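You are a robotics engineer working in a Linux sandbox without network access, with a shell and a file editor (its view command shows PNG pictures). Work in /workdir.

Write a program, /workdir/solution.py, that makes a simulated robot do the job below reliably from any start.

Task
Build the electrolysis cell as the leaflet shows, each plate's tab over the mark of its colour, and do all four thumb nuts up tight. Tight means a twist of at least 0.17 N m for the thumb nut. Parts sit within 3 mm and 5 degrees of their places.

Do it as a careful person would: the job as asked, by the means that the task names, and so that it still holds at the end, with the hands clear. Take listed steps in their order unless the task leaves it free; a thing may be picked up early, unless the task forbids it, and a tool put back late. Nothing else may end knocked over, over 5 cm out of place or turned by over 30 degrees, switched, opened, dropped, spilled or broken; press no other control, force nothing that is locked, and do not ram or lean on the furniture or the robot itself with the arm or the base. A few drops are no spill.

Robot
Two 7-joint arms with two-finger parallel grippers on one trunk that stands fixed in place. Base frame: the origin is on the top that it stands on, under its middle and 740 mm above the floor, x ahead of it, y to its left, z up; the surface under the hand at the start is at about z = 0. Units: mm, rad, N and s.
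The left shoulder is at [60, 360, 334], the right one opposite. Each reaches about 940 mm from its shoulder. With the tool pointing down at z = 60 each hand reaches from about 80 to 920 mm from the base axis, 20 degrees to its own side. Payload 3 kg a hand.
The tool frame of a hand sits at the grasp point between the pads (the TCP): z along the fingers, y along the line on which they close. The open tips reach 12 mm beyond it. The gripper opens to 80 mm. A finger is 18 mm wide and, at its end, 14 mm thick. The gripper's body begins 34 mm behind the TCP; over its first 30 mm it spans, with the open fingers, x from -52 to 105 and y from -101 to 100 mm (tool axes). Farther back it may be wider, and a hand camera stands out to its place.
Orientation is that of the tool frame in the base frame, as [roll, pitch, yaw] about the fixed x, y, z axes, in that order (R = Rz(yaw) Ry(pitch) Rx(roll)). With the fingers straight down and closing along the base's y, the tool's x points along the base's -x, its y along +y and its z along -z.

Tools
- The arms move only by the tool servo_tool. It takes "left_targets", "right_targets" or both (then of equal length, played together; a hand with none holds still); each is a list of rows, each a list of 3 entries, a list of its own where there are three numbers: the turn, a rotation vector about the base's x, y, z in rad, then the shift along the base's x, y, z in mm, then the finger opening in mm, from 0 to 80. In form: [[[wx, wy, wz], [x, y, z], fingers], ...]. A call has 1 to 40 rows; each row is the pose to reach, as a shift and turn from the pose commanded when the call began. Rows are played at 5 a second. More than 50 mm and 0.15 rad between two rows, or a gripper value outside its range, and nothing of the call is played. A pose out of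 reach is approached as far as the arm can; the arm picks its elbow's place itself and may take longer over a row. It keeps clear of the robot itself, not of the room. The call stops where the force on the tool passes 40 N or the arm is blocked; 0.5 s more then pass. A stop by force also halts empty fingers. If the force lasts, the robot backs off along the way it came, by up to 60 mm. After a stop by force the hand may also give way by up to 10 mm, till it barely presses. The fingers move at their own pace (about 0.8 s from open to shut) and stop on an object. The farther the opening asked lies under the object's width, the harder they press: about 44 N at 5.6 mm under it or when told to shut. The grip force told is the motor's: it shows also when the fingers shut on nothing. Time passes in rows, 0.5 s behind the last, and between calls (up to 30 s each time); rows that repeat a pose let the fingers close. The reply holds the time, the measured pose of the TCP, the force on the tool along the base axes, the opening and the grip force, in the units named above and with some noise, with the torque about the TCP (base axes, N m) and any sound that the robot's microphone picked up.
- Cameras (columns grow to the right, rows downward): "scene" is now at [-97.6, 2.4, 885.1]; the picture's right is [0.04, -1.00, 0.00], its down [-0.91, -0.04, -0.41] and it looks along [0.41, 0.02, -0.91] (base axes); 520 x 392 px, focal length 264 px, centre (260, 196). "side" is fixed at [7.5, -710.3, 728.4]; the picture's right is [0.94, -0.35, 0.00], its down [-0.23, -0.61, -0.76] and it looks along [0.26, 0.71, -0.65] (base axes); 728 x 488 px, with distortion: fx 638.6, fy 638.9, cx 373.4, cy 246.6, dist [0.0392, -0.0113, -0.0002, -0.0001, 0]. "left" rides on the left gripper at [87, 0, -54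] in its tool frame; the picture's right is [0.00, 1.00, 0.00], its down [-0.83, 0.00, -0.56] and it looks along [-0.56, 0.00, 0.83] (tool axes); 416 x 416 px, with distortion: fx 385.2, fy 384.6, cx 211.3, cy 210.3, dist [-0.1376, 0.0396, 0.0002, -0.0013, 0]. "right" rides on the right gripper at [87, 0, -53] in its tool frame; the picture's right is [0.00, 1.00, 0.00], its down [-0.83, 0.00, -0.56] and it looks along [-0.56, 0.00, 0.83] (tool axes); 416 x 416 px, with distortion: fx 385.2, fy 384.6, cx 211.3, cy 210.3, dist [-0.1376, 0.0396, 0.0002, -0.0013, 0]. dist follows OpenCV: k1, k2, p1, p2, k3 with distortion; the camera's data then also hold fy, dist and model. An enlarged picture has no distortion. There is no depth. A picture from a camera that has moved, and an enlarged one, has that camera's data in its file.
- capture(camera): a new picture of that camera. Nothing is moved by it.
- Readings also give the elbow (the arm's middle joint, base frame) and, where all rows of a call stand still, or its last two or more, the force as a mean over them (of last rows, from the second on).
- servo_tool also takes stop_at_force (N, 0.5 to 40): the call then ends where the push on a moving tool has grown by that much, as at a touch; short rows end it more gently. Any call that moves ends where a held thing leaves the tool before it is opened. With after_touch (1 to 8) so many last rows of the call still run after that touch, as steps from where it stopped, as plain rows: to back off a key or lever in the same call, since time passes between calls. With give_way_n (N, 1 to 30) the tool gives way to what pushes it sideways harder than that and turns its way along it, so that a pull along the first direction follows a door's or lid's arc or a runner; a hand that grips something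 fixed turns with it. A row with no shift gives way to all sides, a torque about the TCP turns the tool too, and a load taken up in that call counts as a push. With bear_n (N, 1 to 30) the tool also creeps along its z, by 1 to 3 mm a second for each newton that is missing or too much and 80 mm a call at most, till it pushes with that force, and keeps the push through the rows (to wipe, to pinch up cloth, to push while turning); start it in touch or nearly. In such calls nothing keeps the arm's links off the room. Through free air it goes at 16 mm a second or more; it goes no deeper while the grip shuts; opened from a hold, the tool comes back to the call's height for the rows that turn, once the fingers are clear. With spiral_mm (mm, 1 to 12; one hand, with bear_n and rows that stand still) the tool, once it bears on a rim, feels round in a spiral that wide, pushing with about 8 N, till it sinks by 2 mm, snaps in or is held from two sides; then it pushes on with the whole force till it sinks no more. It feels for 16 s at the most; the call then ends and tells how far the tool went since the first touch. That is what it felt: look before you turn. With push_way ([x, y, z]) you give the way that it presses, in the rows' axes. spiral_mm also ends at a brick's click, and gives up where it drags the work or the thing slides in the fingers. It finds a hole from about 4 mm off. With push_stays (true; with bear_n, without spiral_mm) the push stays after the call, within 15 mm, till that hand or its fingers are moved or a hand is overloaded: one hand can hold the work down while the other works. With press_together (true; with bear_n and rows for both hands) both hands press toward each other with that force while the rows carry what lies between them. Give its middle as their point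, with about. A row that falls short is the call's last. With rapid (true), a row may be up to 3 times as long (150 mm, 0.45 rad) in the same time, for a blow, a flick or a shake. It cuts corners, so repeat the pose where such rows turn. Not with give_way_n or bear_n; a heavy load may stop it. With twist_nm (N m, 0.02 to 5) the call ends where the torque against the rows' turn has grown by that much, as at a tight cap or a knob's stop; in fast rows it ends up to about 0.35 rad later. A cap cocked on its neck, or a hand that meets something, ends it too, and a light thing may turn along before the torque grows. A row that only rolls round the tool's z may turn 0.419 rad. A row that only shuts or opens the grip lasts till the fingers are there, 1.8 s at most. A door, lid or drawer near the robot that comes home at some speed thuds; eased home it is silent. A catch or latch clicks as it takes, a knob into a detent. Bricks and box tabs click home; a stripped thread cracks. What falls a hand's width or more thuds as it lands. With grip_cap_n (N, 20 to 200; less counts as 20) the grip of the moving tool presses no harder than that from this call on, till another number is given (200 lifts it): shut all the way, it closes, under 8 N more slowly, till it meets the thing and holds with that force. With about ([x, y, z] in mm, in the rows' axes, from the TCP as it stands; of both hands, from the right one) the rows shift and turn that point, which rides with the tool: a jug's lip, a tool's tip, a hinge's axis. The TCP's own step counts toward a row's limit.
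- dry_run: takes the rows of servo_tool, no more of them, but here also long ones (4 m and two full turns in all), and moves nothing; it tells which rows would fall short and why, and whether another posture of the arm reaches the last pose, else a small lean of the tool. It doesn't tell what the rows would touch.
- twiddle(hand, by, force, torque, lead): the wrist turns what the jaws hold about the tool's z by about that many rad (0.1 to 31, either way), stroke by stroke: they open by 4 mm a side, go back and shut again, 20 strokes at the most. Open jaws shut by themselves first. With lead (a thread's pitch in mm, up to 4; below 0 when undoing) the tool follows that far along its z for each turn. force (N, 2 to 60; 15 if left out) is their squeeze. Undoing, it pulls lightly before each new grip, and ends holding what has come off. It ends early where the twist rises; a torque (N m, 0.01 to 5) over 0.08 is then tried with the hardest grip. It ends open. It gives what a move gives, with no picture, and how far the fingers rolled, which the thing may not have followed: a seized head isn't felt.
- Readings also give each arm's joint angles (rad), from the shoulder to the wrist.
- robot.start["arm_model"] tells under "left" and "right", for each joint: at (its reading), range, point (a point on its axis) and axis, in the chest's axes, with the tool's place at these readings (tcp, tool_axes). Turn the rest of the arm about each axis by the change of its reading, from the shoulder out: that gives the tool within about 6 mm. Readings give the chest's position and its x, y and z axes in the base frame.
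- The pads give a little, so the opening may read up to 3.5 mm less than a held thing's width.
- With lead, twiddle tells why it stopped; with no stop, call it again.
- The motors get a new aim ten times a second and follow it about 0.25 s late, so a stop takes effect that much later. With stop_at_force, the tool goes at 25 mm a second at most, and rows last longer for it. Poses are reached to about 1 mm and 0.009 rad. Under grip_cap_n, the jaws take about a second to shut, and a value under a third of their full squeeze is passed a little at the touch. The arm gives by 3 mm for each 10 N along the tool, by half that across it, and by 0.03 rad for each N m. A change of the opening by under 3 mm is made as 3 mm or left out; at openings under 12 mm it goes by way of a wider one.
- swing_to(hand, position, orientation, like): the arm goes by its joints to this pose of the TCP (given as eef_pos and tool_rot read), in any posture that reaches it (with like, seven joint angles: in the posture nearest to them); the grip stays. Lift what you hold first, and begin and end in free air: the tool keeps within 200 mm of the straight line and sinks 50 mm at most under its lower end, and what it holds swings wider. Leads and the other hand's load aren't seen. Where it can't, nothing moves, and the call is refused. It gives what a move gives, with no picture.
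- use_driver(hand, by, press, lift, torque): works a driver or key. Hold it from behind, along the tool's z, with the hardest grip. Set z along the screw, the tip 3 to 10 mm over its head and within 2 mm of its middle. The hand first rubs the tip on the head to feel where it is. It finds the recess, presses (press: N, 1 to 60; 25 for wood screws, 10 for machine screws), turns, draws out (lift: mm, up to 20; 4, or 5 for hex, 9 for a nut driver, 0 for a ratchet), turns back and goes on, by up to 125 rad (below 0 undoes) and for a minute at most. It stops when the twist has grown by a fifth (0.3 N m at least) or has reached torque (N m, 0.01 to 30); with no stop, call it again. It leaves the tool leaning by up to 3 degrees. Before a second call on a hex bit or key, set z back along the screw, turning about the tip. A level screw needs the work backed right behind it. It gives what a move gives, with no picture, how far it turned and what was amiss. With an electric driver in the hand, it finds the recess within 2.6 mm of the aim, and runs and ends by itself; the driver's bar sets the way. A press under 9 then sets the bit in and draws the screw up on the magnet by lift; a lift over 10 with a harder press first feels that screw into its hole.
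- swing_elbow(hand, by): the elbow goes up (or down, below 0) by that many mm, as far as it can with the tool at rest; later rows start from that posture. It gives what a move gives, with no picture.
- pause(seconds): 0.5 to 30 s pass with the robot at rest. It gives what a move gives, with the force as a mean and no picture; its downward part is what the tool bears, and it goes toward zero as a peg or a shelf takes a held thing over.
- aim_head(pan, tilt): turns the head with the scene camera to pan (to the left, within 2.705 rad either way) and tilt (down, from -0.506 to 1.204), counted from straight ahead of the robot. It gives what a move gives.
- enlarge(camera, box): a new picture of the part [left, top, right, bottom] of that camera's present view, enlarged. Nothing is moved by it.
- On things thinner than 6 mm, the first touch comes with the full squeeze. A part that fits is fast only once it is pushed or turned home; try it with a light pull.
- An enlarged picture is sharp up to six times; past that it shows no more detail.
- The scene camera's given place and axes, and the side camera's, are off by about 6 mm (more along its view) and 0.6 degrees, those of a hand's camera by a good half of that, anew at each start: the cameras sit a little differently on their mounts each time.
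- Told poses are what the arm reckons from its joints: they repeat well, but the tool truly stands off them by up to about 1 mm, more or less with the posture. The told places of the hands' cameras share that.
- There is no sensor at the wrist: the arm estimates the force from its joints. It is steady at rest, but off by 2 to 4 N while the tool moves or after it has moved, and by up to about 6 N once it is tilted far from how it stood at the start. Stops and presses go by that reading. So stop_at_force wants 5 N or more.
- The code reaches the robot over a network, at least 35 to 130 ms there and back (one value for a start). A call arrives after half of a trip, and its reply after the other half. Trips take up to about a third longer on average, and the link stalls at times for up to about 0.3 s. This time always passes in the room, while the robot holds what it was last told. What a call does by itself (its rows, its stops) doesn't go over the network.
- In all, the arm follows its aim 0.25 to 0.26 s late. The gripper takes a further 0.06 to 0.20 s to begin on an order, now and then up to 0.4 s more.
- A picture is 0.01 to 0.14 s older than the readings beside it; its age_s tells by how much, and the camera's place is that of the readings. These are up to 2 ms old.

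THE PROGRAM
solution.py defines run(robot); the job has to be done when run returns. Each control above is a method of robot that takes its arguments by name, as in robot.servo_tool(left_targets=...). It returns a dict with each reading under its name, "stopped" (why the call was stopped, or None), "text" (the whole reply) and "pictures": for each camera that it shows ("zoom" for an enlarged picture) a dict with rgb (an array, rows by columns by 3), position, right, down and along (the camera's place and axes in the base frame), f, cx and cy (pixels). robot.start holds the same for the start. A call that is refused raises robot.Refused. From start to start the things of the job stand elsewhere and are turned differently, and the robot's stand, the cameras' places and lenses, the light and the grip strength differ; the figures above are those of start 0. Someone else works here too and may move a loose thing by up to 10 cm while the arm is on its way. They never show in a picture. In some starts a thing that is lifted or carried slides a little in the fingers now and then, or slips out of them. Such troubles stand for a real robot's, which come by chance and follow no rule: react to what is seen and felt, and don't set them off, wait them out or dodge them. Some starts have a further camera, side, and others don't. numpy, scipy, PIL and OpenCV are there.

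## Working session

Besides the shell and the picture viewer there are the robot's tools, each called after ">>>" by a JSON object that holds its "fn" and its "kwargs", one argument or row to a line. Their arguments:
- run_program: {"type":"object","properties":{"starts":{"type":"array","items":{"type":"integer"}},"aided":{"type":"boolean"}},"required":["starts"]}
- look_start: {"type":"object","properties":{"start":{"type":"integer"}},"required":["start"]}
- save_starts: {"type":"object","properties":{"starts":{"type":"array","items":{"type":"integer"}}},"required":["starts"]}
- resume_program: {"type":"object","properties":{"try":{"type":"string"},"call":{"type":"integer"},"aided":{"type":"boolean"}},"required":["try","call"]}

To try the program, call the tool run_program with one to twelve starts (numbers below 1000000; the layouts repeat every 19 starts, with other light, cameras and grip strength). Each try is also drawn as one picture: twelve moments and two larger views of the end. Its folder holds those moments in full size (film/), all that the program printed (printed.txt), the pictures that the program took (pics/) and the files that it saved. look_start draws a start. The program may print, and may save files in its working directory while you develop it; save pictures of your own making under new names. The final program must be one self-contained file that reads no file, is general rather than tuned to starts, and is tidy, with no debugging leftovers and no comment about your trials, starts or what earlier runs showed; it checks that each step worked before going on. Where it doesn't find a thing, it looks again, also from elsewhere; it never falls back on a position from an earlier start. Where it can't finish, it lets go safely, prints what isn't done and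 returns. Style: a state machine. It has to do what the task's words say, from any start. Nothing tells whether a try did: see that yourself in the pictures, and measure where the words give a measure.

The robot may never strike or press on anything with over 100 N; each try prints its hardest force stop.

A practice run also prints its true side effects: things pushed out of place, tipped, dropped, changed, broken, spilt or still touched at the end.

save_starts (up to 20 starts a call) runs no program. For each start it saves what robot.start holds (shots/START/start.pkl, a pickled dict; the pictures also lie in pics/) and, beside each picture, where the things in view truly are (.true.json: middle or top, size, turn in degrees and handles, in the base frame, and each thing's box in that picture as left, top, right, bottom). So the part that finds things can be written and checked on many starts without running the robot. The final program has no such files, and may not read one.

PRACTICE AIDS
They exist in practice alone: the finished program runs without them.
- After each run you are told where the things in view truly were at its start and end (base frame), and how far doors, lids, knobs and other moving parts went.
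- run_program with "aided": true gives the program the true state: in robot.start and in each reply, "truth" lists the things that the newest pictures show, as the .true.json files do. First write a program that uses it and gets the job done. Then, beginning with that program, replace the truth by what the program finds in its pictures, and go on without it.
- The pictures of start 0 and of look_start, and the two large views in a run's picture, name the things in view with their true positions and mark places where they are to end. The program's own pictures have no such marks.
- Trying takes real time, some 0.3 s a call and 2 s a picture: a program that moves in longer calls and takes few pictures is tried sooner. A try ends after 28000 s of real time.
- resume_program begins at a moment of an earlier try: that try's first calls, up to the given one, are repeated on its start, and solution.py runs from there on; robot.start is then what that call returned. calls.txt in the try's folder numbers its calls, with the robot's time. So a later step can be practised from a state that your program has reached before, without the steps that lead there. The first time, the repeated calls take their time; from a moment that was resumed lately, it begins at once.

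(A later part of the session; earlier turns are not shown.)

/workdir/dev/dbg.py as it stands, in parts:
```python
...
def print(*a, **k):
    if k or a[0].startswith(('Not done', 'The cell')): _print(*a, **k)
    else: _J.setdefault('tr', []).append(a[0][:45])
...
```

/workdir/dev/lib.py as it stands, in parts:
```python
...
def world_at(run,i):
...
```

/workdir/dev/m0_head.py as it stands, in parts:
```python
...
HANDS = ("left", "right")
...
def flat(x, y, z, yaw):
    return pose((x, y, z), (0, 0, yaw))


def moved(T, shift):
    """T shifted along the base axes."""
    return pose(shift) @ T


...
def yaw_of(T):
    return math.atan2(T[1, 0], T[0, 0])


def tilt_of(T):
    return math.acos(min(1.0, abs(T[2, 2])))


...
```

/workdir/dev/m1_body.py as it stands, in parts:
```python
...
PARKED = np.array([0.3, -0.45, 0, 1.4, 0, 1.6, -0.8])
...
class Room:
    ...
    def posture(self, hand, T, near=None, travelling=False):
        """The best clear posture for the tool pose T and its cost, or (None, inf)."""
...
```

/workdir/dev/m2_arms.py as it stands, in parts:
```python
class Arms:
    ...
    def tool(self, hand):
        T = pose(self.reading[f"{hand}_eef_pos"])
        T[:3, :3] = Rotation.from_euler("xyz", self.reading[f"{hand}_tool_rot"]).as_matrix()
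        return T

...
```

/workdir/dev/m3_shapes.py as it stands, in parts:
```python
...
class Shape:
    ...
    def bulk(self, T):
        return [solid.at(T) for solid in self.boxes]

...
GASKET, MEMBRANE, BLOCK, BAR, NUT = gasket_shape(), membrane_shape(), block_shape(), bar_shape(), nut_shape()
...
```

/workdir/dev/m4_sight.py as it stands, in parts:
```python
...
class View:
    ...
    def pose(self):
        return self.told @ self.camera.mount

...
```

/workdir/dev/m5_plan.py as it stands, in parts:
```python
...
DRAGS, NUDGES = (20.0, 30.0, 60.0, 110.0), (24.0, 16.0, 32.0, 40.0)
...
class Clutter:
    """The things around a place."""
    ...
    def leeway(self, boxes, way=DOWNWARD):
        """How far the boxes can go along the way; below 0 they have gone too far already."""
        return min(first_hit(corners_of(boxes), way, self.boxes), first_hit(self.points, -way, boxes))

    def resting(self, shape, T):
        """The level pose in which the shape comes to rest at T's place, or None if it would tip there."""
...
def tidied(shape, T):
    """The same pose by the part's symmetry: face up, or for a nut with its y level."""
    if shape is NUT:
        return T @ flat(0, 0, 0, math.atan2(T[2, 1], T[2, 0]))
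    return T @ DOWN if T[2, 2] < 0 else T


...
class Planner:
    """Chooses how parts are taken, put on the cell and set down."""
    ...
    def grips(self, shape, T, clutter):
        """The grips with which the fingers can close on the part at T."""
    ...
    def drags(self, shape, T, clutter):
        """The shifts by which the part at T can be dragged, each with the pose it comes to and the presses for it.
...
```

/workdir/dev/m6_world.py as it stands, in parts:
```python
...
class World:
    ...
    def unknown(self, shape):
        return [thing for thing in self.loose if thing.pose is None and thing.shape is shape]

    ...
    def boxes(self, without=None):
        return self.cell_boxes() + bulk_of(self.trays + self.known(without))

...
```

```bash
cd /workdir/dev; cat > t95.py <<'E'
from lib import *
import time
d,room,W,part,step=world_at('044_start95',38)
print(part, room.leaflet[:3,3], math.degrees(yaw_of(room.leaflet)), room.caution)
if part is None: part=W.unknown(step.shape)[0]
part.pose=tidied(GASKET,flat(470.7,218.9,13.1,math.radians(84))@pose(turn=(math.radians(18),0,0)))
print(part.pose)
P=Planner(room,lambda h:PARKED)
T=part.pose; boxes=W.boxes(part)
cl=Clutter(boxes,T[:3,3])
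gs=list(P.grips(step.shape,T,cl)); print(len(gs))
for g in sorted(gs,key=lambda g:g.cost)[:20]:
    print(np.round(g.tool[:3,3]),round(math.degrees(yaw_of(g.tool))),round(math.degrees(tilt_of(g.tool))),round(g.cost,1),g.on_floor,[room.posture(h,g.tool)[1] for h in HANDS])
cl=Clutter(boxes,T[:3,3],260)
for shift,lying,presses,lv in P.drags(step.shape,T,cl):
    print(np.round(shift),lying is not None and np.round(lying[:3,3]),len(presses),lv)
E
python3 t95.py
```

```text
None [539.57  -4.04   0.  ] -0.08842225178557615 0.0
[[  0.1   -0.95   0.31 470.7 ]
 [  0.99   0.1   -0.03 218.9 ]
 [  0.     0.31   0.95  13.1 ]
 [  0.     0.     0.     1.  ]]
0
```

```bash
cd /workdir/dev; cat >> t95.py <<'E'
print('leeway here',cl.leeway(GASKET.bulk(T)))
for b in cl.boxes: print(np.round(b.pose[:3,3],1),np.round(b.half,1),round(math.degrees(yaw_of(b.pose))))
for L in DRAGS:
  for n in range(12):
    s=flat(0,0,0,n*math.tau/12)[:3,0]*L
    r=cl.resting(GASKET,moved(T,s))
    print(np.round(s),[round(cl.leeway(GASKET.bulk(moved(T,k/5*s))),1) for k in range(1,6)], None if r is None else round(r[2,3],1))
print(len(P.presses(GASKET, T, list(itertools.product((0, -0.7, 0.7), (0, -0.6, 0.6))), cl)))
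E
python3 t95.py; sed -n 1,140p m3_shapes.py
```

```text
None [539.57  -4.04   0.  ] -0.08842225178557615 0.0
[[  0.1   -0.95   0.31 470.7 ]
 [  0.99   0.1   -0.03 218.9 ]
 [  0.     0.31   0.95  13.1 ]
 [  0.     0.     0.     1.  ]]
0
leeway here -7.079148014803748
[350.   0. -25.] [ 650. 1000.   25.] 0
[238.1  19.6   6. ] [79.3 59.3  6. ] 27
[238.1  19.6  21. ] [46. 28.  9.] 27
[278.3  58.8  21. ] [7.5 4.  4. ] 27
[238.1  19.6  31.5] [46.  28.   1.5] 27
[238.1  19.6  34.5] [46.  28.   1.5] -153
[238.1  19.6  38. ] [46. 28.  2.] 27
[238.1  19.6  41.5] [46.  28.   1.5] 27
[289.9  45.6  41.5] [12.   8.   1.5] 27
[616.1  -4.2 132.5] [156. 213.   5.] 0
[360.3 270.6   1.4] [135. 135.   2.] 0
[265.4 178.   10.6] [20.  3.  7.] 0
[265.4 233.   10.6] [20.  3.  7.] 0
[360.5 168.1  10.4] [20.  3.  7.] 0
[360.4 223.1  10.4] [20.  3.  7.] 0
[455.5 168.2  10.2] [20.  3.  7.] 0
[455.4 223.2  10.2] [20.  3.  7.] 0
[265.3 318.   10.6] [20.  3.  7.] 0
[265.3 373.   10.5] [20.  3.  7.] 0
[360.3 318.1  10.3] [20.  3.  7.] 0
[360.3 373.1  10.3] [20.  3.  7.] 0
[20.  0.  0.] [np.float64(-5.8), np.float64(-4.5), np.float64(-3.2), np.float64(-1.9), np.float64(-0.6)] None
[17. 10.  0.] [np.float64(-6.0), np.float64(-5.0), np.float64(-3.9), np.float64(-2.9), np.float64(-1.8)] None
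[10. 17.  0.] [np.float64(-6.6), np.float64(-6.0), np.float64(-5.5), np.float64(-5.0), np.float64(-4.4)] None
[ 0. 20.  0.] [np.float64(-7.2), np.float64(-7.4), np.float64(-7.5), np.float64(-7.6), np.float64(-7.8)] None
[-10.  17.   0.] [np.float64(-7.8), np.float64(-8.6), np.float64(-9.4), np.float64(-10.1), np.float64(-10.9)] None
[-17.  10.   0.] [np.float64(-8.3), np.float64(-9.5), np.float64(-10.6), np.float64(-11.8), np.float64(-13.0)] None
[-20.   0.   0.] [np.float64(-8.4), np.float64(-9.7), np.float64(-12.7), np.float64(-14.0), np.float64(-14.1)] None
[-17. -10.   0.] [np.float64(-9.8), np.float64(-11.0), np.float64(-12.1), np.float64(-13.2), np.float64(-14.1)] 18.7
[-10. -17.   0.] [np.float64(-9.4), np.float64(-10.0), np.float64(-10.6), np.float64(-11.1), np.float64(-11.6)] 18.7
[ -0. -20.   0.] [np.float64(-8.7), np.float64(-8.7), np.float64(-8.6), np.float64(-8.4), np.float64(-8.3)] None
[ 10. -17.   0.] [np.float64(-8.1), np.float64(-7.4), np.float64(-6.7), np.float64(-5.9), np.float64(-5.2)] None
[ 17. -10.   0.] [np.float64(-7.6), np.float64(-6.5), np.float64(-5.3), np.float64(-4.2), np.float64(-3.1)] None
[30.  0.  0.] [np.float64(-5.1), np.float64(-3.2), np.float64(-1.3), np.float64(0.7), np.float64(2.6)] None
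[26. 15.  0.] [np.float64(-5.5), np.float64(-3.9), np.float64(-2.3), np.float64(-0.8), np.float64(0.8)] None
[15. 26.  0.] [np.float64(-6.3), np.float64(-5.5), np.float64(-4.7), np.float64(-3.9), np.float64(-3.1)] None
[ 0. 30.  0.] [np.float64(-7.3), np.float64(-7.5), np.float64(-7.7), np.float64(-7.9), np.float64(-8.1)] None
[-15.  26.   0.] [np.float64(-8.2), np.float64(-9.4), np.float64(-10.5), np.float64(-11.7), np.float64(-12.8)] None
[-26.  15.   0.] [np.float64(-8.9), np.float64(-10.6), np.float64(-12.4), np.float64(-14.1), np.float64(-13.9)] None
[-30.   0.   0.] [np.float64(-9.0), np.float64(-12.7), np.float64(-14.1), np.float64(-14.1), np.float64(-14.2)] None
[-26. -15.   0.] [np.float64(-10.4), np.float64(-12.1), np.float64(-13.7), np.float64(-13.7), np.float64(-14.1)] None
[-15. -26.   0.] [np.float64(-9.7), np.float64(-10.6), np.float64(-11.4), np.float64(-12.2), np.float64(-13.0)] 18.7
[ -0. -30.   0.] [np.float64(-8.7), np.float64(-8.6), np.float64(-8.4), np.float64(-8.2), np.float64(-8.0)] None
[ 15. -26.   0.] [np.float64(-7.7), np.float64(-6.7), np.float64(-5.6), np.float64(-4.4), np.float64(-3.3)] None
[ 26. -15.   0.] [np.float64(-7.0), np.float64(-5.3), np.float64(-3.6), np.float64(-1.9), np.float64(-0.1)] None
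[60.  0.  0.] [np.float64(-3.2), np.float64(0.7), np.float64(3.0), np.float64(-13.2), np.float64(-34.0)] None
[52. 30.  0.] [np.float64(-3.9), np.float64(-0.8), np.float64(2.4), np.float64(2.2), np.float64(-15.0)] None
[30. 52.  0.] [np.float64(-5.5), np.float64(-3.9), np.float64(-2.3), np.float64(-0.7), np.float64(3.0)] 4.6
[ 0. 60.  0.] [np.float64(-7.5), np.float64(-7.9), np.float64(-8.3), np.float64(-8.7), np.float64(-0.1)] 4.7
[-30.  52.   0.] [np.float64(-9.4), np.float64(-11.7), np.float64(-14.0), np.float64(-13.5), np.float64(-14.1)] None
[-52.  30.   0.] [np.float64(-10.6), np.float64(-14.1), np.float64(-14.1), np.float64(-14.0), np.float64(-13.9)] None
[-60.   0.   0.] [np.float64(-12.7), np.float64(-14.1), np.float64(-14.2), np.float64(-14.2), np.float64(-13.6)] None
[-52. -30.   0.] [np.float64(-12.1), np.float64(-13.7), np.float64(-13.9), np.float64(-14.1), np.float64(-13.8)] None
[-30. -52.   0.] [np.float64(-10.6), np.float64(-12.2), np.float64(-13.8), np.float64(-13.5), np.float64(-14.0)] None
[ -0. -60.   0.] [np.float64(-8.6), np.float64(-8.2), np.float64(-7.8), np.float64(-7.4), np.float64(-7.0)] None
[ 30. -52.   0.] [np.float64(-6.7), np.float64(-4.4), np.float64(-2.1), np.float64(0.2), np.float64(2.5)] None
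[ 52. -30.   0.] [np.float64(-5.3), np.float64(-1.9), np.float64(1.7), np.float64(-7.2), np.float64(-25.3)] None
[110.   0.   0.] [np.float64(0.0), np.float64(-7.0), np.float64(-44.4), np.float64(-82.5), np.float64(-121.2)] None
[95. 55.  0.] [np.float64(-1.3), np.float64(3.0), np.float64(-22.9), np.float64(3.0), np.float64(3.0)] 1.5
[55. 95.  0.] [np.float64(-4.2), np.float64(-1.3), np.float64(3.0), np.float64(3.0), np.float64(3.0)] 4.6
[  0. 110.   0.] [np.float64(-7.8), np.float64(-8.6), np.float64(-0.1), np.float64(-0.0), np.float64(-0.0)] 4.7
[-55.  95.   0.] [np.float64(-11.3), np.float64(-13.6), np.float64(-0.1), np.float64(-0.2), np.float64(-0.2)] 4.8
[-95.  55.   0.] [np.float64(-13.6), np.float64(-13.7), np.float64(-13.8), np.float64(-2.7), np.float64(-6.0)] None
[-110.    0.    0.] [np.float64(-14.1), np.float64(-14.2), np.float64(-0.2), np.float64(-5.0), np.float64(-13.9)] None
[-95. -55.   0.] [np.float64(-13.9), np.float64(-14.1), np.float64(-14.2), np.float64(-1.7), np.float64(-7.4)] None
[-55. -95.   0.] [np.float64(-11.9), np.float64(-13.9), np.float64(-14.0), np.float64(-14.0), np.float64(-14.2)] None
[  -0. -110.    0.] [np.float64(-8.2), np.float64(-7.5), np.float64(-6.8), np.float64(-6.0), np.float64(1.3)] 4.7
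[ 55. -95.   0.] [np.float64(-4.8), np.float64(-0.6), np.float64(2.3), np.float64(-16.8), np.float64(-35.9)] None
[ 95. -55.   0.] [np.float64(-2.5), np.float64(0.0), np.float64(-35.8), np.float64(-69.9), np.float64(-105.5)] None
158


# ---------------------------------------------------------------- what the things look like

PLAIN, RED, YELLOW, BLUE, DARK, TINT = range(6)


@dataclass
class Box:
    pose: np.ndarray
    half: np.ndarray

    def at(self, T):
        return Box(T @ self.pose, self.half)

    def grown(self, margin):
        return Box(self.pose, self.half + margin)

    def corners(self):
        return carry(self.pose, np.array(list(itertools.product((-1, 1), repeat=3))) * self.half)

    def wires(self):
        """Points along the twelve edges."""
        lines = []
        for axis, a, b in itertools.product(range(3), (-1, 1), (-1, 1)):
            steps = np.linspace(-1, 1, 2 + int(self.half[axis] / 1.5))
            lines.append(np.roll(np.c_[steps, a + 0 * steps, b + 0 * steps], axis, 1))
        return carry(self.pose, np.concatenate(lines) * self.half)


def box(x, y, z):
    """The box over these three ranges."""
    ranges = np.array([x, y, z], float)
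    return Box(pose(ranges.mean(1)), abs(ranges[:, 1] - ranges[:, 0]) / 2)


def crossings(starts, ways, solid):
    """Where lines enter and leave a box, in units of their ways."""
    starts = (starts - solid.pose[:3, 3]) @ solid.pose[:3, :3]
    ways = ways @ solid.pose[:3, :3] + 1e-9
    a, b = (-solid.half - starts) / ways, (solid.half - starts) / ways
    return np.minimum(a, b).max(-1), np.maximum(a, b).min(-1)


def hidden(eye, points, boxes):
    """Which points lie behind one of the boxes."""
    behind = np.zeros(len(points), bool)
    for solid in boxes:
        enter, leave = crossings(eye, points - eye, solid)
        behind |= (enter < leave) & (enter < 1) & (leave > 0)
    return behind


@dataclass
class Hold:
    """A portion of a part that the fingers can close on along its y."""
    solid: Box
    bite: float                 # how far the fingertips reach past its top
    offsets: tuple = (0,)       # the places along its x
    cost: float = 0.0


ALONG_THE_SIDES = (0, -8, 8, -17, 17, -27, 27)


class Shape:
    """A thing's edges, colours, bulk and holds in its own frame."""

    def __init__(self, name, turns=2, squeeze=30, fixture=False):
        self.name, self.turns, self.squeeze, self.fixture = name, turns, squeeze, fixture
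        self.holds = []
        self.boxes, self.covers = [], []    # its bulk, and what of it hides its own edges
        self.rims = np.zeros((0, 7))    # x, y, lowest z, highest z, outward x, outward y, colour
        self.posts = np.zeros((0, 8))   # a point on a cylinder's axis, the axis, radius, colour
        self.spots = np.zeros((0, 4))   # a point and its colour; a negative one is absent there

    def rim(self, xy, outward, z, colour):
        count = len(xy)
        rows = np.c_[xy, np.tile(z, (count, 1)), np.broadcast_to(outward, (count, 2)), np.full(count, colour)]
        self.rims = np.r_[self.rims, rows]

    def spot(self, xs, ys, z, colour):
        self.spots = np.r_[self.spots, [(x, y, z, colour) for x in xs for y in ys]]

    def slab(self, x, y, z, colour=PLAIN, spacing=4.5, solid=True):
        corners = np.array([(x[0], y[0]), (x[1], y[0]), (x[1], y[1]), (x[0], y[1])], float)
        for a, b in zip(corners, np.roll(corners, -1, 0)):
            length = np.linalg.norm(b - a)
            along = (b - a) / length
            steps = np.linspace(2, length - 2, max(1, round(length / spacing)))
            self.rim(a + steps[:, None] * along, (along[1], -along[0]), z, colour)
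        if solid:
            self.boxes.append(box(x, y, z))

    def circle(self, x, y, radius, z, colour=PLAIN, count=12, hole=True):
        angles = np.arange(count) * math.tau / count
        ring = np.c_[np.cos(angles), np.sin(angles)]
        self.rim((x, y) + radius * ring, -ring if hole else ring, z, colour)

    def ring_of_spots(self, radius, z, colour, count=8):
        for angle in np.arange(count) * math.tau / count:
            self.spot([radius * math.cos(angle)], [radius * math.sin(angle)], z, colour)

    def post(self, a, b, radius, count, colour=PLAIN):
        axis = np.subtract(b, a) / math.dist(a, b)
        self.posts = np.r_[self.posts, [(*p, *axis, radius, colour) for p in np.linspace(a, b, count)]]

    def with_parts(self, things, outlined):
        """This shape with things that lie level on it; only those of the outlined shapes add their edges."""
        whole = copy.deepcopy(self)
        for part, seat in ((thing.shape, thing.pose) for thing in things):
            whole.covers += [solid.grown(-0.5) for solid in part.bulk(seat)]
            if part in outlined:
                R, shift, rims, posts = seat[:3, :3], seat[:3, 3], part.rims, part.posts
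                whole.rims = np.r_[whole.rims, np.c_[rims[:, :2] @ R[:2, :2].T + shift[:2], rims[:, 2:4] + shift[2],
                                                     rims[:, 4:6] @ R[:2, :2].T, rims[:, 6]]]
                whole.posts = np.r_[whole.posts, np.c_[carry(seat, posts[:, :3]), posts[:, 3:6] @ R.T, posts[:, 6:]]]
        return whole

    def without_colours(self):
        plain = copy.copy(self)
        plain.spots = np.zeros((0, 4))
        return plain

    def squashed(self, shares):
        """This shape as it looks when it is shorter by these shares along its x and y."""
        small = copy.deepcopy(self)
        for points in (small.rims, small.spots):
            points[:, :2] *= 1 - shares
        return small

    @property
    def half(self):
        """The half sizes of its main body."""
        return abs(self.boxes[0].corners()).max(0)

    def bulk(self, T):
        return [solid.at(T) for solid in self.boxes]

    def edges(self, eye):
```

```bash
cd /workdir/dev; sed -n 140,309p m3_shapes.py; cat m6_world.py
```

```text
    def edges(self, eye):
        """The edges that show from the eye: points, tangents, outward ways, colours and weights."""
        rims, posts = self.rims, self.posts
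        near, far = (rims[:, 3], rims[:, 2]) if eye[2] > 0 else (rims[:, 2], rims[:, 3])
        sight = eye - np.c_[rims[:, :2], near]
        facing = (sight[:, :2] * rims[:, 4:6]).sum(1)
        crease = facing * abs(near - far) > 0.007 * (sight ** 2).sum(1)
        outward = np.c_[rims[:, 4:6], 0 * near]
        tangent = np.cross((0, 0, 1), outward)
        side = np.cross(posts[:, 3:6], eye - posts[:, :3])
        side /= np.linalg.norm(side, axis=1, keepdims=True)
        groups = [(np.c_[rims[:, :2], np.where(facing > 0, far, near)], tangent, outward, rims[:, 6], 1 + 0 * near),
                  (np.c_[rims[:, :2], near][crease], tangent[crease], outward[crease],
                   np.full(crease.sum(), PLAIN), np.full(crease.sum(), 0.4))]
        groups += [(posts[:, :3] + s * posts[:, 6:7] * side, posts[:, 3:6], s * side, posts[:, 7], np.ones(len(posts)))
                   for s in (-1, 1)]
        columns = [np.concatenate(column) for column in zip(*groups)]
        shown = ~hidden(eye, columns[0], self.covers)
        return [column[shown] for column in columns]


PIN_X, ROD_X, ROD_Y = 37.0, 26.0, 40.0
PLATE_TOP, STACK_FOOT, PIN_TOP, ROD_TOP, NUT_SEAT = 12.0, 30.0, 60.0, 80.0, 79.5
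RODS = [(ROD_X, ROD_Y), (-ROD_X, -ROD_Y), (ROD_X, -ROD_Y), (-ROD_X, ROD_Y)]
SLOTS = [(-95, -65), (0, -75), (95, -75), (-95, 75), (0, 75)]


def sheet_shape(name, thickness, colour=PLAIN, tab=None):
    shape, z = Shape(name, 1 if tab else 2, squeeze=20), (-thickness / 2, thickness / 2)
    shape.slab((-46, 46), (-28, 28), z, colour)
    shape.holds.append(Hold(shape.boxes[0], 10, ALONG_THE_SIDES))
    for x in (-PIN_X, PIN_X):
        shape.circle(x, 0, 3.6, (z[1], z[1]), count=8)
    if colour != PLAIN:
        shape.spot((-40, -27, 27, 40), (-22, -10, 10, 22), z[1], colour)
        shape.spot((-13, 0, 13), (-23.5, 23.5), z[1], colour)
    if tab:
        shape.slab((46, 70), (-8, 8), z, tab, spacing=3)
        shape.spot((50, 54, 58, 62, 66), (-4, 0, 4), z[1], tab)
        shape.spot((38, 50, 58, 66, 77), (-15, 15), z[1], -tab)
        shape.spot((-20, 0, 20, 40, 77), (0,), z[1], -tab)
        shape.ring_of_spots(12, z[1], -YELLOW)
    return shape


def gasket_shape():
    shape = sheet_shape("gasket", 3, RED)
    shape.circle(0, 0, 19, (-1.5, 1.5), RED, count=28)
    shape.ring_of_spots(12, 1.5, -RED)
    shape.spot((-54, 54), (-20, 0, 20), 1.5, -RED)
    shape.spot((-30, 0, 30), (-35, 35), 1.5, -RED)
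    wall = box((-9, 9), (17, 46), (-1.5, 1.5))      # between its window and its end
    shape.holds += [Hold(wall.at(flat(0, 0, 0, s * math.pi / 2)), 6.5, cost=1.5) for s in (-1, 1)]
    return shape


def membrane_shape():
    shape = sheet_shape("membrane frame", 4)
    shape.circle(0, 0, 19, (1.2, 1.2), YELLOW, count=28, hole=False)
    for radius, colour in ((7, YELLOW), (15, YELLOW), (24, -YELLOW)):
        shape.ring_of_spots(radius, 2, colour)
    return shape


def block_shape():
    shape = Shape("top block")
    shape.slab((-46, 46), (-28, 28), (-9, 9))
    shape.holds.append(Hold(shape.boxes[0], 16, ALONG_THE_SIDES))
    for s in (-1, 1):
        shape.circle(s * PIN_X, 0, 3.6, (9, 9), count=8)
        shape.post((s * 52, s * 17, 0), (s * 59, s * 17, 0), 3.0, 4)
        shape.boxes.append(box((s * 46, s * 61), (s * 13, s * 21), (-4, 4)))
    shape.spot((-40, -20, 0, 20, 40), (-21, 0, 21), 9, TINT)
    shape.spot((-40, -20, 0, 20, 40), (-37, 37), 0, -TINT)
    shape.spot((-55, 55), (-17, 0, 17), 0, -TINT)
    return shape


def bar_shape():
    shape = Shape("clamp bar")
    shape.slab((-50, 50), (-8, 8), (-4, 4), BLUE, spacing=3.5)
    faces = box((-50, 50), (-4, 4), (-8, 8)).at(pose(turn=(math.pi / 2, 0, 0)))
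    shape.holds += [Hold(shape.boxes[0], 7, ALONG_THE_SIDES), Hold(faces, 5, cost=1.0)]
    for x in (-ROD_Y, ROD_Y):
        shape.circle(x, 0, 3.6, (4, 4), count=8)
    shape.spot((-46, -32, -20, -7, 7, 20, 32, 46), (-4.5, 4.5), 4, BLUE)
    shape.spot((-42, -21, 0, 21, 42), (-17, 17), 0, -BLUE)
    shape.spot((-59, 59), (-3, 3), 0, -BLUE)
    return shape


def nut_shape():
    """A knurled wheel on a collar."""
    shape = Shape("thumb nut", turns=0)
    shape.circle(0, 0, 11.9, (-2.5, 7.5), YELLOW, count=32, hole=False)
    shape.circle(0, 0, 6.5, (-7.5, -7.5), YELLOW, count=12, hole=False)
    shape.circle(0, 0, 3.2, (7.5, 7.5), count=12)
    shape.post((0, 0, -1), (0, 0, 6), 12.1, 3, YELLOW)
    shape.post((0, 0, -6), (0, 0, -4), 6.5, 2, YELLOW)
    shape.ring_of_spots(7.5, 5, YELLOW)
    shape.ring_of_spots(19, 2, -YELLOW)
    for yaw in np.arange(4) * math.pi / 4:
        shape.boxes += [box((-r, r), (-0.41 * r, 0.41 * r), z).at(flat(0, 0, 0, yaw))
                        for r, z in ((11, (-2.5, 7.5)), (6, (-7.5, -2.5)))]
    shape.covers = [solid.grown(-0.4) for solid in shape.boxes[::2]]
    across = box((-5, 5), (-12, 12), (-2.5, 7.5))
    shape.holds = [Hold(across.at(flat(0, 0, 0, n * math.pi / 12)), 12.5) for n in range(12)]
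    return shape


def cell_shape():
    shape = Shape("cell base", turns=1, fixture=True)
    shape.slab((-79.3, 79.3), (-59.3, 59.3), (0, PLATE_TOP), spacing=12)
    for x, colour in (((53.15, 76.85), BLUE), ((-76.85, -53.15), RED)):
        shape.slab(x, (-12.85, 36.85), (12.2, 12.2), colour, spacing=2.5, solid=False)
        shape.spot(np.linspace(*x, 5)[1:-1], (-8, 0, 8, 16), 12.2, colour)
        shape.spot(np.linspace(*x, 5)[1:-1], (-21, 45), 12.2, -colour)
    shape.covers = [box((-46, 46), (-28, 28), (PLATE_TOP, STACK_FOOT))]
    shape.boxes += shape.covers
    for s in (-1, 1):
        shape.boxes.append(box((s * 46, s * 61), (s * 13, s * 21), (17, 25)))
        shape.boxes.append(box((s * PIN_X - 2.5, s * PIN_X + 2.5), (-2.5, 2.5), (STACK_FOOT, PIN_TOP)))
    for x, y in RODS:
        shape.post((x, y, 20), (x, y, 68), 2.9, 8)
        shape.post((x, y, 73.5), (x, y, 78.5), 2.9, 4)
        shape.circle(x, y, 2.4, (ROD_TOP, ROD_TOP), count=10, hole=False)
        shape.boxes.append(box((x - 2.7, x + 2.7), (y - 2.7, y + 2.7), (PLATE_TOP, ROD_TOP)))
    return shape


def tray_shape(name, half_x, half_y):
    shape = Shape(name, turns=1, fixture=True)
    shape.slab((-half_x, half_x), (-half_y, half_y), (0, 4), spacing=8)
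    for inset, colour in ((8, TINT), (-10, -TINT)):
        x, y = half_x - inset, half_y - inset
        shape.spot(np.linspace(-x, x, 7), (-y, y), 4, colour)
        shape.spot((-x, x), np.linspace(-y, y, 7), 4, colour)
    return shape


def sheet_tray_shape():
    shape = tray_shape("sheet tray", 135, 135)
    for (x, y), side in itertools.product(SLOTS, (-27.5, 27.5)):
        shape.slab((x - 20, x + 20), (y + side - 3, y + side + 3), (4, 18), spacing=8)
    return shape


def bar_tray_shape():
    shape = tray_shape("bar tray", 80, 110)
    for x in (-52, -8):
        shape.slab((x - 3, x + 3), (-60, 60), (4, 14), spacing=8)
    shape.boxes += [box((53.5, 58.5), (y - 2.5, y + 2.5), (4, 16)) for y in (-75, -25, 25, 75)]
    return shape


def leaflet_shape():
    """The leaning board: its frame lies on the middle of its foot, with x toward the wall."""
    shape = Shape("leaflet", turns=1, fixture=True)
    side, slope = LEAFLET_WIDTH / 2, math.atan2(LEAFLET_HEIGHT, LEAFLET_LEAN)
    shape.post((0, 5 - side, 2), (0, side - 5, 2), 0, 30)
    for y in (-side, side):
        shape.post((4, y, 7), (LEAFLET_LEAN - 4, y, LEAFLET_HEIGHT - 3), 0, 20)
    board = box((0, math.hypot(LEAFLET_LEAN, LEAFLET_HEIGHT)), (-side, side), (-2, 2))
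    shape.boxes = [board.at(pose(turn=(0, -slope, 0)))]
    return shape


GASKET, MEMBRANE, BLOCK, BAR, NUT = gasket_shape(), membrane_shape(), block_shape(), bar_shape(), nut_shape()
ANODE, CATHODE = sheet_shape("anode plate", 3, DARK, RED), sheet_shape("cathode plate", 3, tab=BLUE)
CELL, SHEET_TRAY, BAR_TRAY, LEAFLET = cell_shape(), sheet_tray_shape(), bar_tray_shape(), leaflet_shape()


# ---------------------------------------------------------------- what is where

HEAD_TILT = 1.13
TABLE_AREA = ((370, 0), (350, 600))     # middle and reach
ROBOT_FEET = (((0, 0), 55), ((60, 360), 100), ((60, -360), 100))    # middles and radii
CALIBRATION_VIEWS = [flat(25, 0, 185, -1.2), flat(25, 0, 185, 1.2), flat(85, 15, 185, 0), flat(15, -15, 125, 0)]


class Eyes:
    """Takes views with the head's camera and with those of the hands."""

    def __init__(self, arms):
        self.arms = arms
        self.cameras = {name: Camera() for name in ("scene", *HANDS)}
        self.seats = {hand: inverse(arms.tool(hand)) @ told_pose(arms.reading["pictures"][hand]) for hand in HANDS}

    def look(self, hand):
        self.arms.call("pause", seconds=0.5)
        picture = self.arms.call("capture", camera=hand)["pictures"][hand]
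        tool, gap = self.arms.tool(hand), self.arms.width(hand) / 2
        pad = gap + 1.5 if self.arms.squeezing(hand) else gap - 2
        fingers = [box((-12, 12), (side * pad, side * (gap + 32)), (-34, 14)).at(tool) for side in (-1, 1)]
        return View(self.cameras[hand], [picture], fingers, told=tool @ self.seats[hand])

    def overview(self, pan):
        """The table and the leaflet from the head, pieced together from enlarged pictures."""
        self.arms.park()
        self.arms.call("aim_head", pan=pan, tilt=HEAD_TILT)
        whole = self.arms.call("capture", camera="scene")["pictures"]["scene"]
        tiles = []
        for xs, ys in itertools.product(((-20, 330), (330, 760)), ((-600, -200), (-200, 200), (200, 600))):
            top = LEAFLET_HEIGHT if xs[0] > 0 and sum(ys) == 0 else 0
            seen = carry(inverse(told_pose(whole)), box(xs, ys, (0, top)).corners())
            pixels = seen[:, :2] / seen[:, 2:] * whole["f"] + (whole["cx"], whole["cy"])
            frame = np.r_[np.maximum(pixels.min(0) - 2, 0), np.minimum(pixels.max(0) + 2, whole["rgb"].shape[1::-1])]
            tiles.append(self.arms.call("enlarge", camera="scene", box=[int(n) for n in frame])["pictures"]["zoom"])
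        return View(self.cameras["scene"], tiles, focal=950)


@dataclass(eq=False)
class Thing:
    shape: Shape
    pose: np.ndarray = None     # None while it is not known
    seen_close: bool = False
    missed_grips: int = 0
    leads: list = field(default_factory=list)   # where to search for it while it is missing
    portrait: View = None       # of a fixture, the first view in which a hand's camera found it

    @property
    def place(self):
        return self.pose[:3, 3]


class CellLost(Trouble):
    """A hand's camera does not show the cell where it was."""


def off_the_table(shape):
    """The shape as it looks before other things: the clear block shows its tint only against the table."""
    return shape.without_colours() if shape is BLOCK else shape


def sliding_along(eye, T, rise):
    """T raised by that much along the line of sight from the eye."""
    sight = eye - T[:3, 3]
    return moved(T, sight * rise / sight[2])


def standing(eye, T):
    """The pose T, seen from the eye, of a thing that stands on the table."""
    return flat(*sliding_along(eye, T, -T[2, 3])[:3, 3], yaw_of(T))


def bulk_of(things):
    return [solid for thing in things if thing.pose is not None for solid in thing.shape.bulk(thing.pose)]


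def outside(points, circles):
    """Which points lie, seen from above, in none of the circles."""
    free = np.ones(np.shape(points)[:-1], bool)
    for middle, radius in circles:
        free &= np.linalg.norm(points[..., :2] - middle[:2], axis=-1) > radius
    return free


def off_the_feet(points):
    """The level shift that takes the points out from under the robot's feet, which overhang."""
    shift = np.zeros(3)
    for middle, radius in ROBOT_FEET:
        nearest = min(points[:, :2] - middle, key=np.linalg.norm)
        shift[:2] += nearest * max(0, (radius + 8) / np.linalg.norm(nearest) - 1)
    return shift


def table_places(height, step):
    places = grid((*TABLE_AREA[0], height), TABLE_AREA[1], step)
    return places[outside(places, ROBOT_FEET)]


class World:
    """Where the things are, as far as the views have shown it."""

    def __init__(self, room):
        self.room = room
        self.leaflet, self.trays = Thing(LEAFLET), [Thing(SHEET_TRAY), Thing(BAR_TRAY)]
        self.loose = [Thing(step.shape) for step in assembly()]
        self.built = []     # with their poses in the cell's frame
        self.mirages = []   # things from the head's views that a closer look did not bear out

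    def known(self, without=None):
        return [thing for thing in self.loose if thing.pose is not None and thing is not without]

    def unknown(self, shape):
        return [thing for thing in self.loose if thing.pose is None and thing.shape is shape]

    def forget(self, part):
        if not part.seen_close:
            self.mirages.append(replace(part))
        part.pose, part.seen_close, part.leads = None, False, [np.r_[part.place[:2], 10]]

    def built_things(self):
        return [Thing(thing.shape, self.room.cell @ thing.pose) for thing in self.built]

    def on_cell(self, T):
        return math.dist(T[:2, 3], self.room.cell[:2, 3]) < 60 and T[2, 3] > STACK_FOOT

    def cell_boxes(self):
        """The cell as far as it is built, and the leaflet."""
        return (bulk_of([Thing(CELL, self.room.cell)] + self.built_things())
                + [solid.grown(3) for solid in bulk_of([self.leaflet])])

    def boxes(self, without=None):
        return self.cell_boxes() + bulk_of(self.trays + self.known(without))

    def cell_clutter(self):
        return Clutter(self.cell_boxes(), self.room.cell[:3, 3])

    # -- from the head

    def find_cell(self, view):
        """Finds the leaflet and the cell's base."""
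        if self.leaflet.pose is None:
            T, score = search(LEAFLET, view, grid((520, 0, 0), (130, 250), 6), 2, 0.2)[0]
            if score < 0.4:
                raise Trouble("the leaflet is not to be seen")
            self.leaflet.pose = self.room.leaflet = standing(view.eye, T)
        shape = CELL.with_parts(self.built, (BAR, NUT))
        T, score = search(shape, view.without(bulk_of([self.leaflet])), table_places(0, 7), 3)[0]
        if score < 0.3:
            raise Trouble("the cell's base is not to be seen")
        self.room.cell = standing(view.eye, T)

    def survey(self, view):
        """Finds the trays and parts whose places are not known."""
        view = view.without([solid.grown(3) for solid in bulk_of([self.leaflet] + self.built_things())])
        for tray in self.trays:
            if tray.pose is None:
                T, score = search(tray.shape, view, table_places(0, 7), 2, 0.2)[0]
                tray.pose = standing(view.eye, T) if score > 0.3 else None
        for shape in (GASKET, ANODE, MEMBRANE, CATHODE, BAR, NUT, BLOCK):
            missing = self.unknown(shape)
            if missing:
                taken = self.rivals(shape) + [thing for thing in self.mirages if thing.shape is shape]
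                if shape is BLOCK:
                    taken += [Thing(CELL, self.room.cell)] + [t for t in self.known() if t.shape not in (BAR, NUT)]
                found = self.candidates(shape, view, table_places(12, 5 if shape in (BAR, NUT) else 7), len(missing), taken)
                for part, (T, score) in zip(missing, found):
                    if score > 0.3:
                        part.pose, part.leads = self.rested(part, T, view.eye, 25), []

    def rivals(self, shape, without=None):
        """The other things of this shape that lie in plain sight."""
        built = self.built_things() if shape in (BAR, NUT) else []
        return [thing for thing in self.known(without) + built if thing.shape is shape]

    def masked(self, view, rivals):
        """The view, blind to the rivals and to the leaflet with its drawings."""
        return view.without([solid.grown(1) for solid in bulk_of(rivals + [self.leaflet])])

    @staticmethod
    def candidates(shape, view, places, count, taken):
        """The likeliest poses among the places for things of this shape, apart from the taken ones."""
        circles = [(thing.place, 18 if shape is NUT else 25) for thing in taken] + list(ROBOT_FEET)
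        places = places[outside(places, circles) & view.shows(places)]
        found = search(shape, view, places, count + (8 if shape is BLOCK else 2)) if len(places) else []
        return [(T, score) for T, score in found if outside(T[:3, 3], circles)]

    def rested(self, part, T, eye, doubt):
        """The pose T, moved along the line of sight to where the part lies on something."""
        shape, T = part.shape, tidied(part.shape, T)
        if T[2, 2] > 0.9985:
            T = flat(*T[:3, 3], yaw_of(T) if shape.turns else 0)
        floors = [thing.shape.boxes[0].at(thing.pose) for thing in self.trays + [Thing(CELL, self.room.cell)]
                  if thing.pose is not None]
        gaps = [Clutter(boxes, T[:3, 3]).leeway(shape.bulk(T)) for boxes in (floors, self.boxes(part))]
        gap = gaps[0] if gaps[0] < 0 else min(gaps, key=abs)
        return sliding_along(eye, T, -gap) if gap < doubt and (abs(gap) < doubt or gaps[0] < 0) else T

    # -- from a hand

    def convincing(self, shape, T):
        """The least score with which a hand's view shows such a thing there: a tray's ridges mimic the clear block."""
        if shape is BLOCK and any(off_slab(T[:3, 3] * (1, 1, 0), b.pose, b.half) < 5 for b in bulk_of(self.trays)):
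            return 0.5
        return 0.33 if shape in (BLOCK, NUT) else 0.42

    def hunt(self, part, view, point):
        """Looks around the point, also on the cell, for a part whose place is not known."""
        shape, rivals = part.shape, self.rivals(part.shape)
        levels = [grid((*point[:2], 10), 150, 5)]
        if math.dist(point[:2], self.room.cell[:2, 3]) < 150:
            levels += [grid(self.room.cell[:3, 3] + (0, 0, height), 70, 4) for height in (35, 55, 75)]
        masked = self.masked(view, rivals)
        found = [entry for places in levels for entry in self.candidates(shape, masked, places, 1, rivals)]
        T, score = max(found, key=lambda entry: entry[1], default=(None, 0))
        if T is not None and score >= self.convincing(shape, T):
            part.pose, part.seen_close, part.leads = self.rested(part, T, view.eye, 6), True, []

    def sight(self, part, view, reach, spread, heights=None):
        """Looks for the part within reach of where it is thought to be; tells whether it is there."""
        rivals = [thing for thing in self.rivals(part.shape, part) if math.dist(thing.place, part.place) > 20]
        T, score = locate(part.shape, [self.masked(view, rivals) if reach > 30 else view], part.pose, reach, spread, heights)
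        if score < self.convincing(part.shape, T) or any(math.dist(thing.place, T[:3, 3]) < 10 for thing in rivals):
            return False
        part.pose, part.seen_close = self.rested(part, T, view.eye, 3.5), True
        return True

    def sight_around(self, part, view):
        """Looks for the part at its place and then around it, and takes in its neighbours as well."""
        if not (self.sight(part, view, 24, 0.35) or self.sight(part, view, 120, math.pi, (5, 20))):
            return False
        for thing in self.known(part):
            if math.dist(thing.place, part.place) < 130 and view.shows(thing.place[None])[0] and not thing.seen_close:
                self.sight(thing, view, 15, 0.2)
        for fixture in self.trays + [self.leaflet]:
            if fixture.pose is not None and min(off_slab(part.place, b.pose, b.half) for b in bulk_of([fixture])) < 70:
                self.refit_fixture(fixture, view)
        part.pose = self.rested(part, part.pose, view.eye, 3.5)
        return True

    def refit_fixture(self, fixture, view):
        view = view.without(bulk_of(self.known()))
        views, steps = ([view, fixture.portrait], (0,)) if fixture.portrait else ([view], range(-9, 10, 3))
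        starts = [fixture.pose @ pose((x, y, 0)) for x in steps for y in steps]
        T, score = best_fit(fixture.shape, starts, views, (4, 4, 0.1, 0.001, 0.001, 0.01), 3)
        if score > 0.4:
            fixture.pose, fixture.portrait = T, views[-1]
            self.room.leaflet = self.leaflet.pose

    def sight_cell(self, view, blocks=()):
        """Measures the cell's pose; blocks hide parts of it. The bars have play, so they only guide the fit."""
        whole = CELL.with_parts(self.built, (BAR, NUT))
        outline, before = whole.without_colours(), self.room.cell
        starts = [before @ pose((x, y, 0)) for x in (-4, 0, 4) for y in (-4, 0, 4)]
        T, score = best_fit(outline, starts, [view], LEVEL, 3, blocks)
        if score < (0.33 if apart(T, before)[0] < 1.5 else 0.45):
            rough, _ = locate(whole, [view.without(blocks[:1])], before, 110, 0.8)
            T, score = fit(outline, standing(view.eye, rough), [view], LEVEL, 3, blocks)
            if score < 0.5:
                raise CellLost("the cell is not where it was")
        exact = CELL.with_parts(self.built, (NUT,)).without_colours()
        T, _ = fit(exact, T, [view], (0.7, 0.7, 0.1, 0.001, 0.001, 0.015), 1.0, blocks)
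        self.room.cell = flat(*T[:2, 3], 0, yaw_of(T))

    def sight_on_guides(self, shape, seat, view):
        """The pose of a part that is on the pins or rods over this seat, or None if none shows there."""
        starts = [self.room.cell @ seat @ pose((0, 0, z)) for z in (0, 3, 6, 10, 15, 22)]
        slack = (0.3, 0.3, 5, 0.02, 0.02, 0.02) if shape is NUT else (0.7, 0.7, 5, 0.1, 0.1, 0.02)
        T, score = best_fit(off_the_table(shape), starts, [view], slack, 2.5)
        return T if score > 0.48 else None
```

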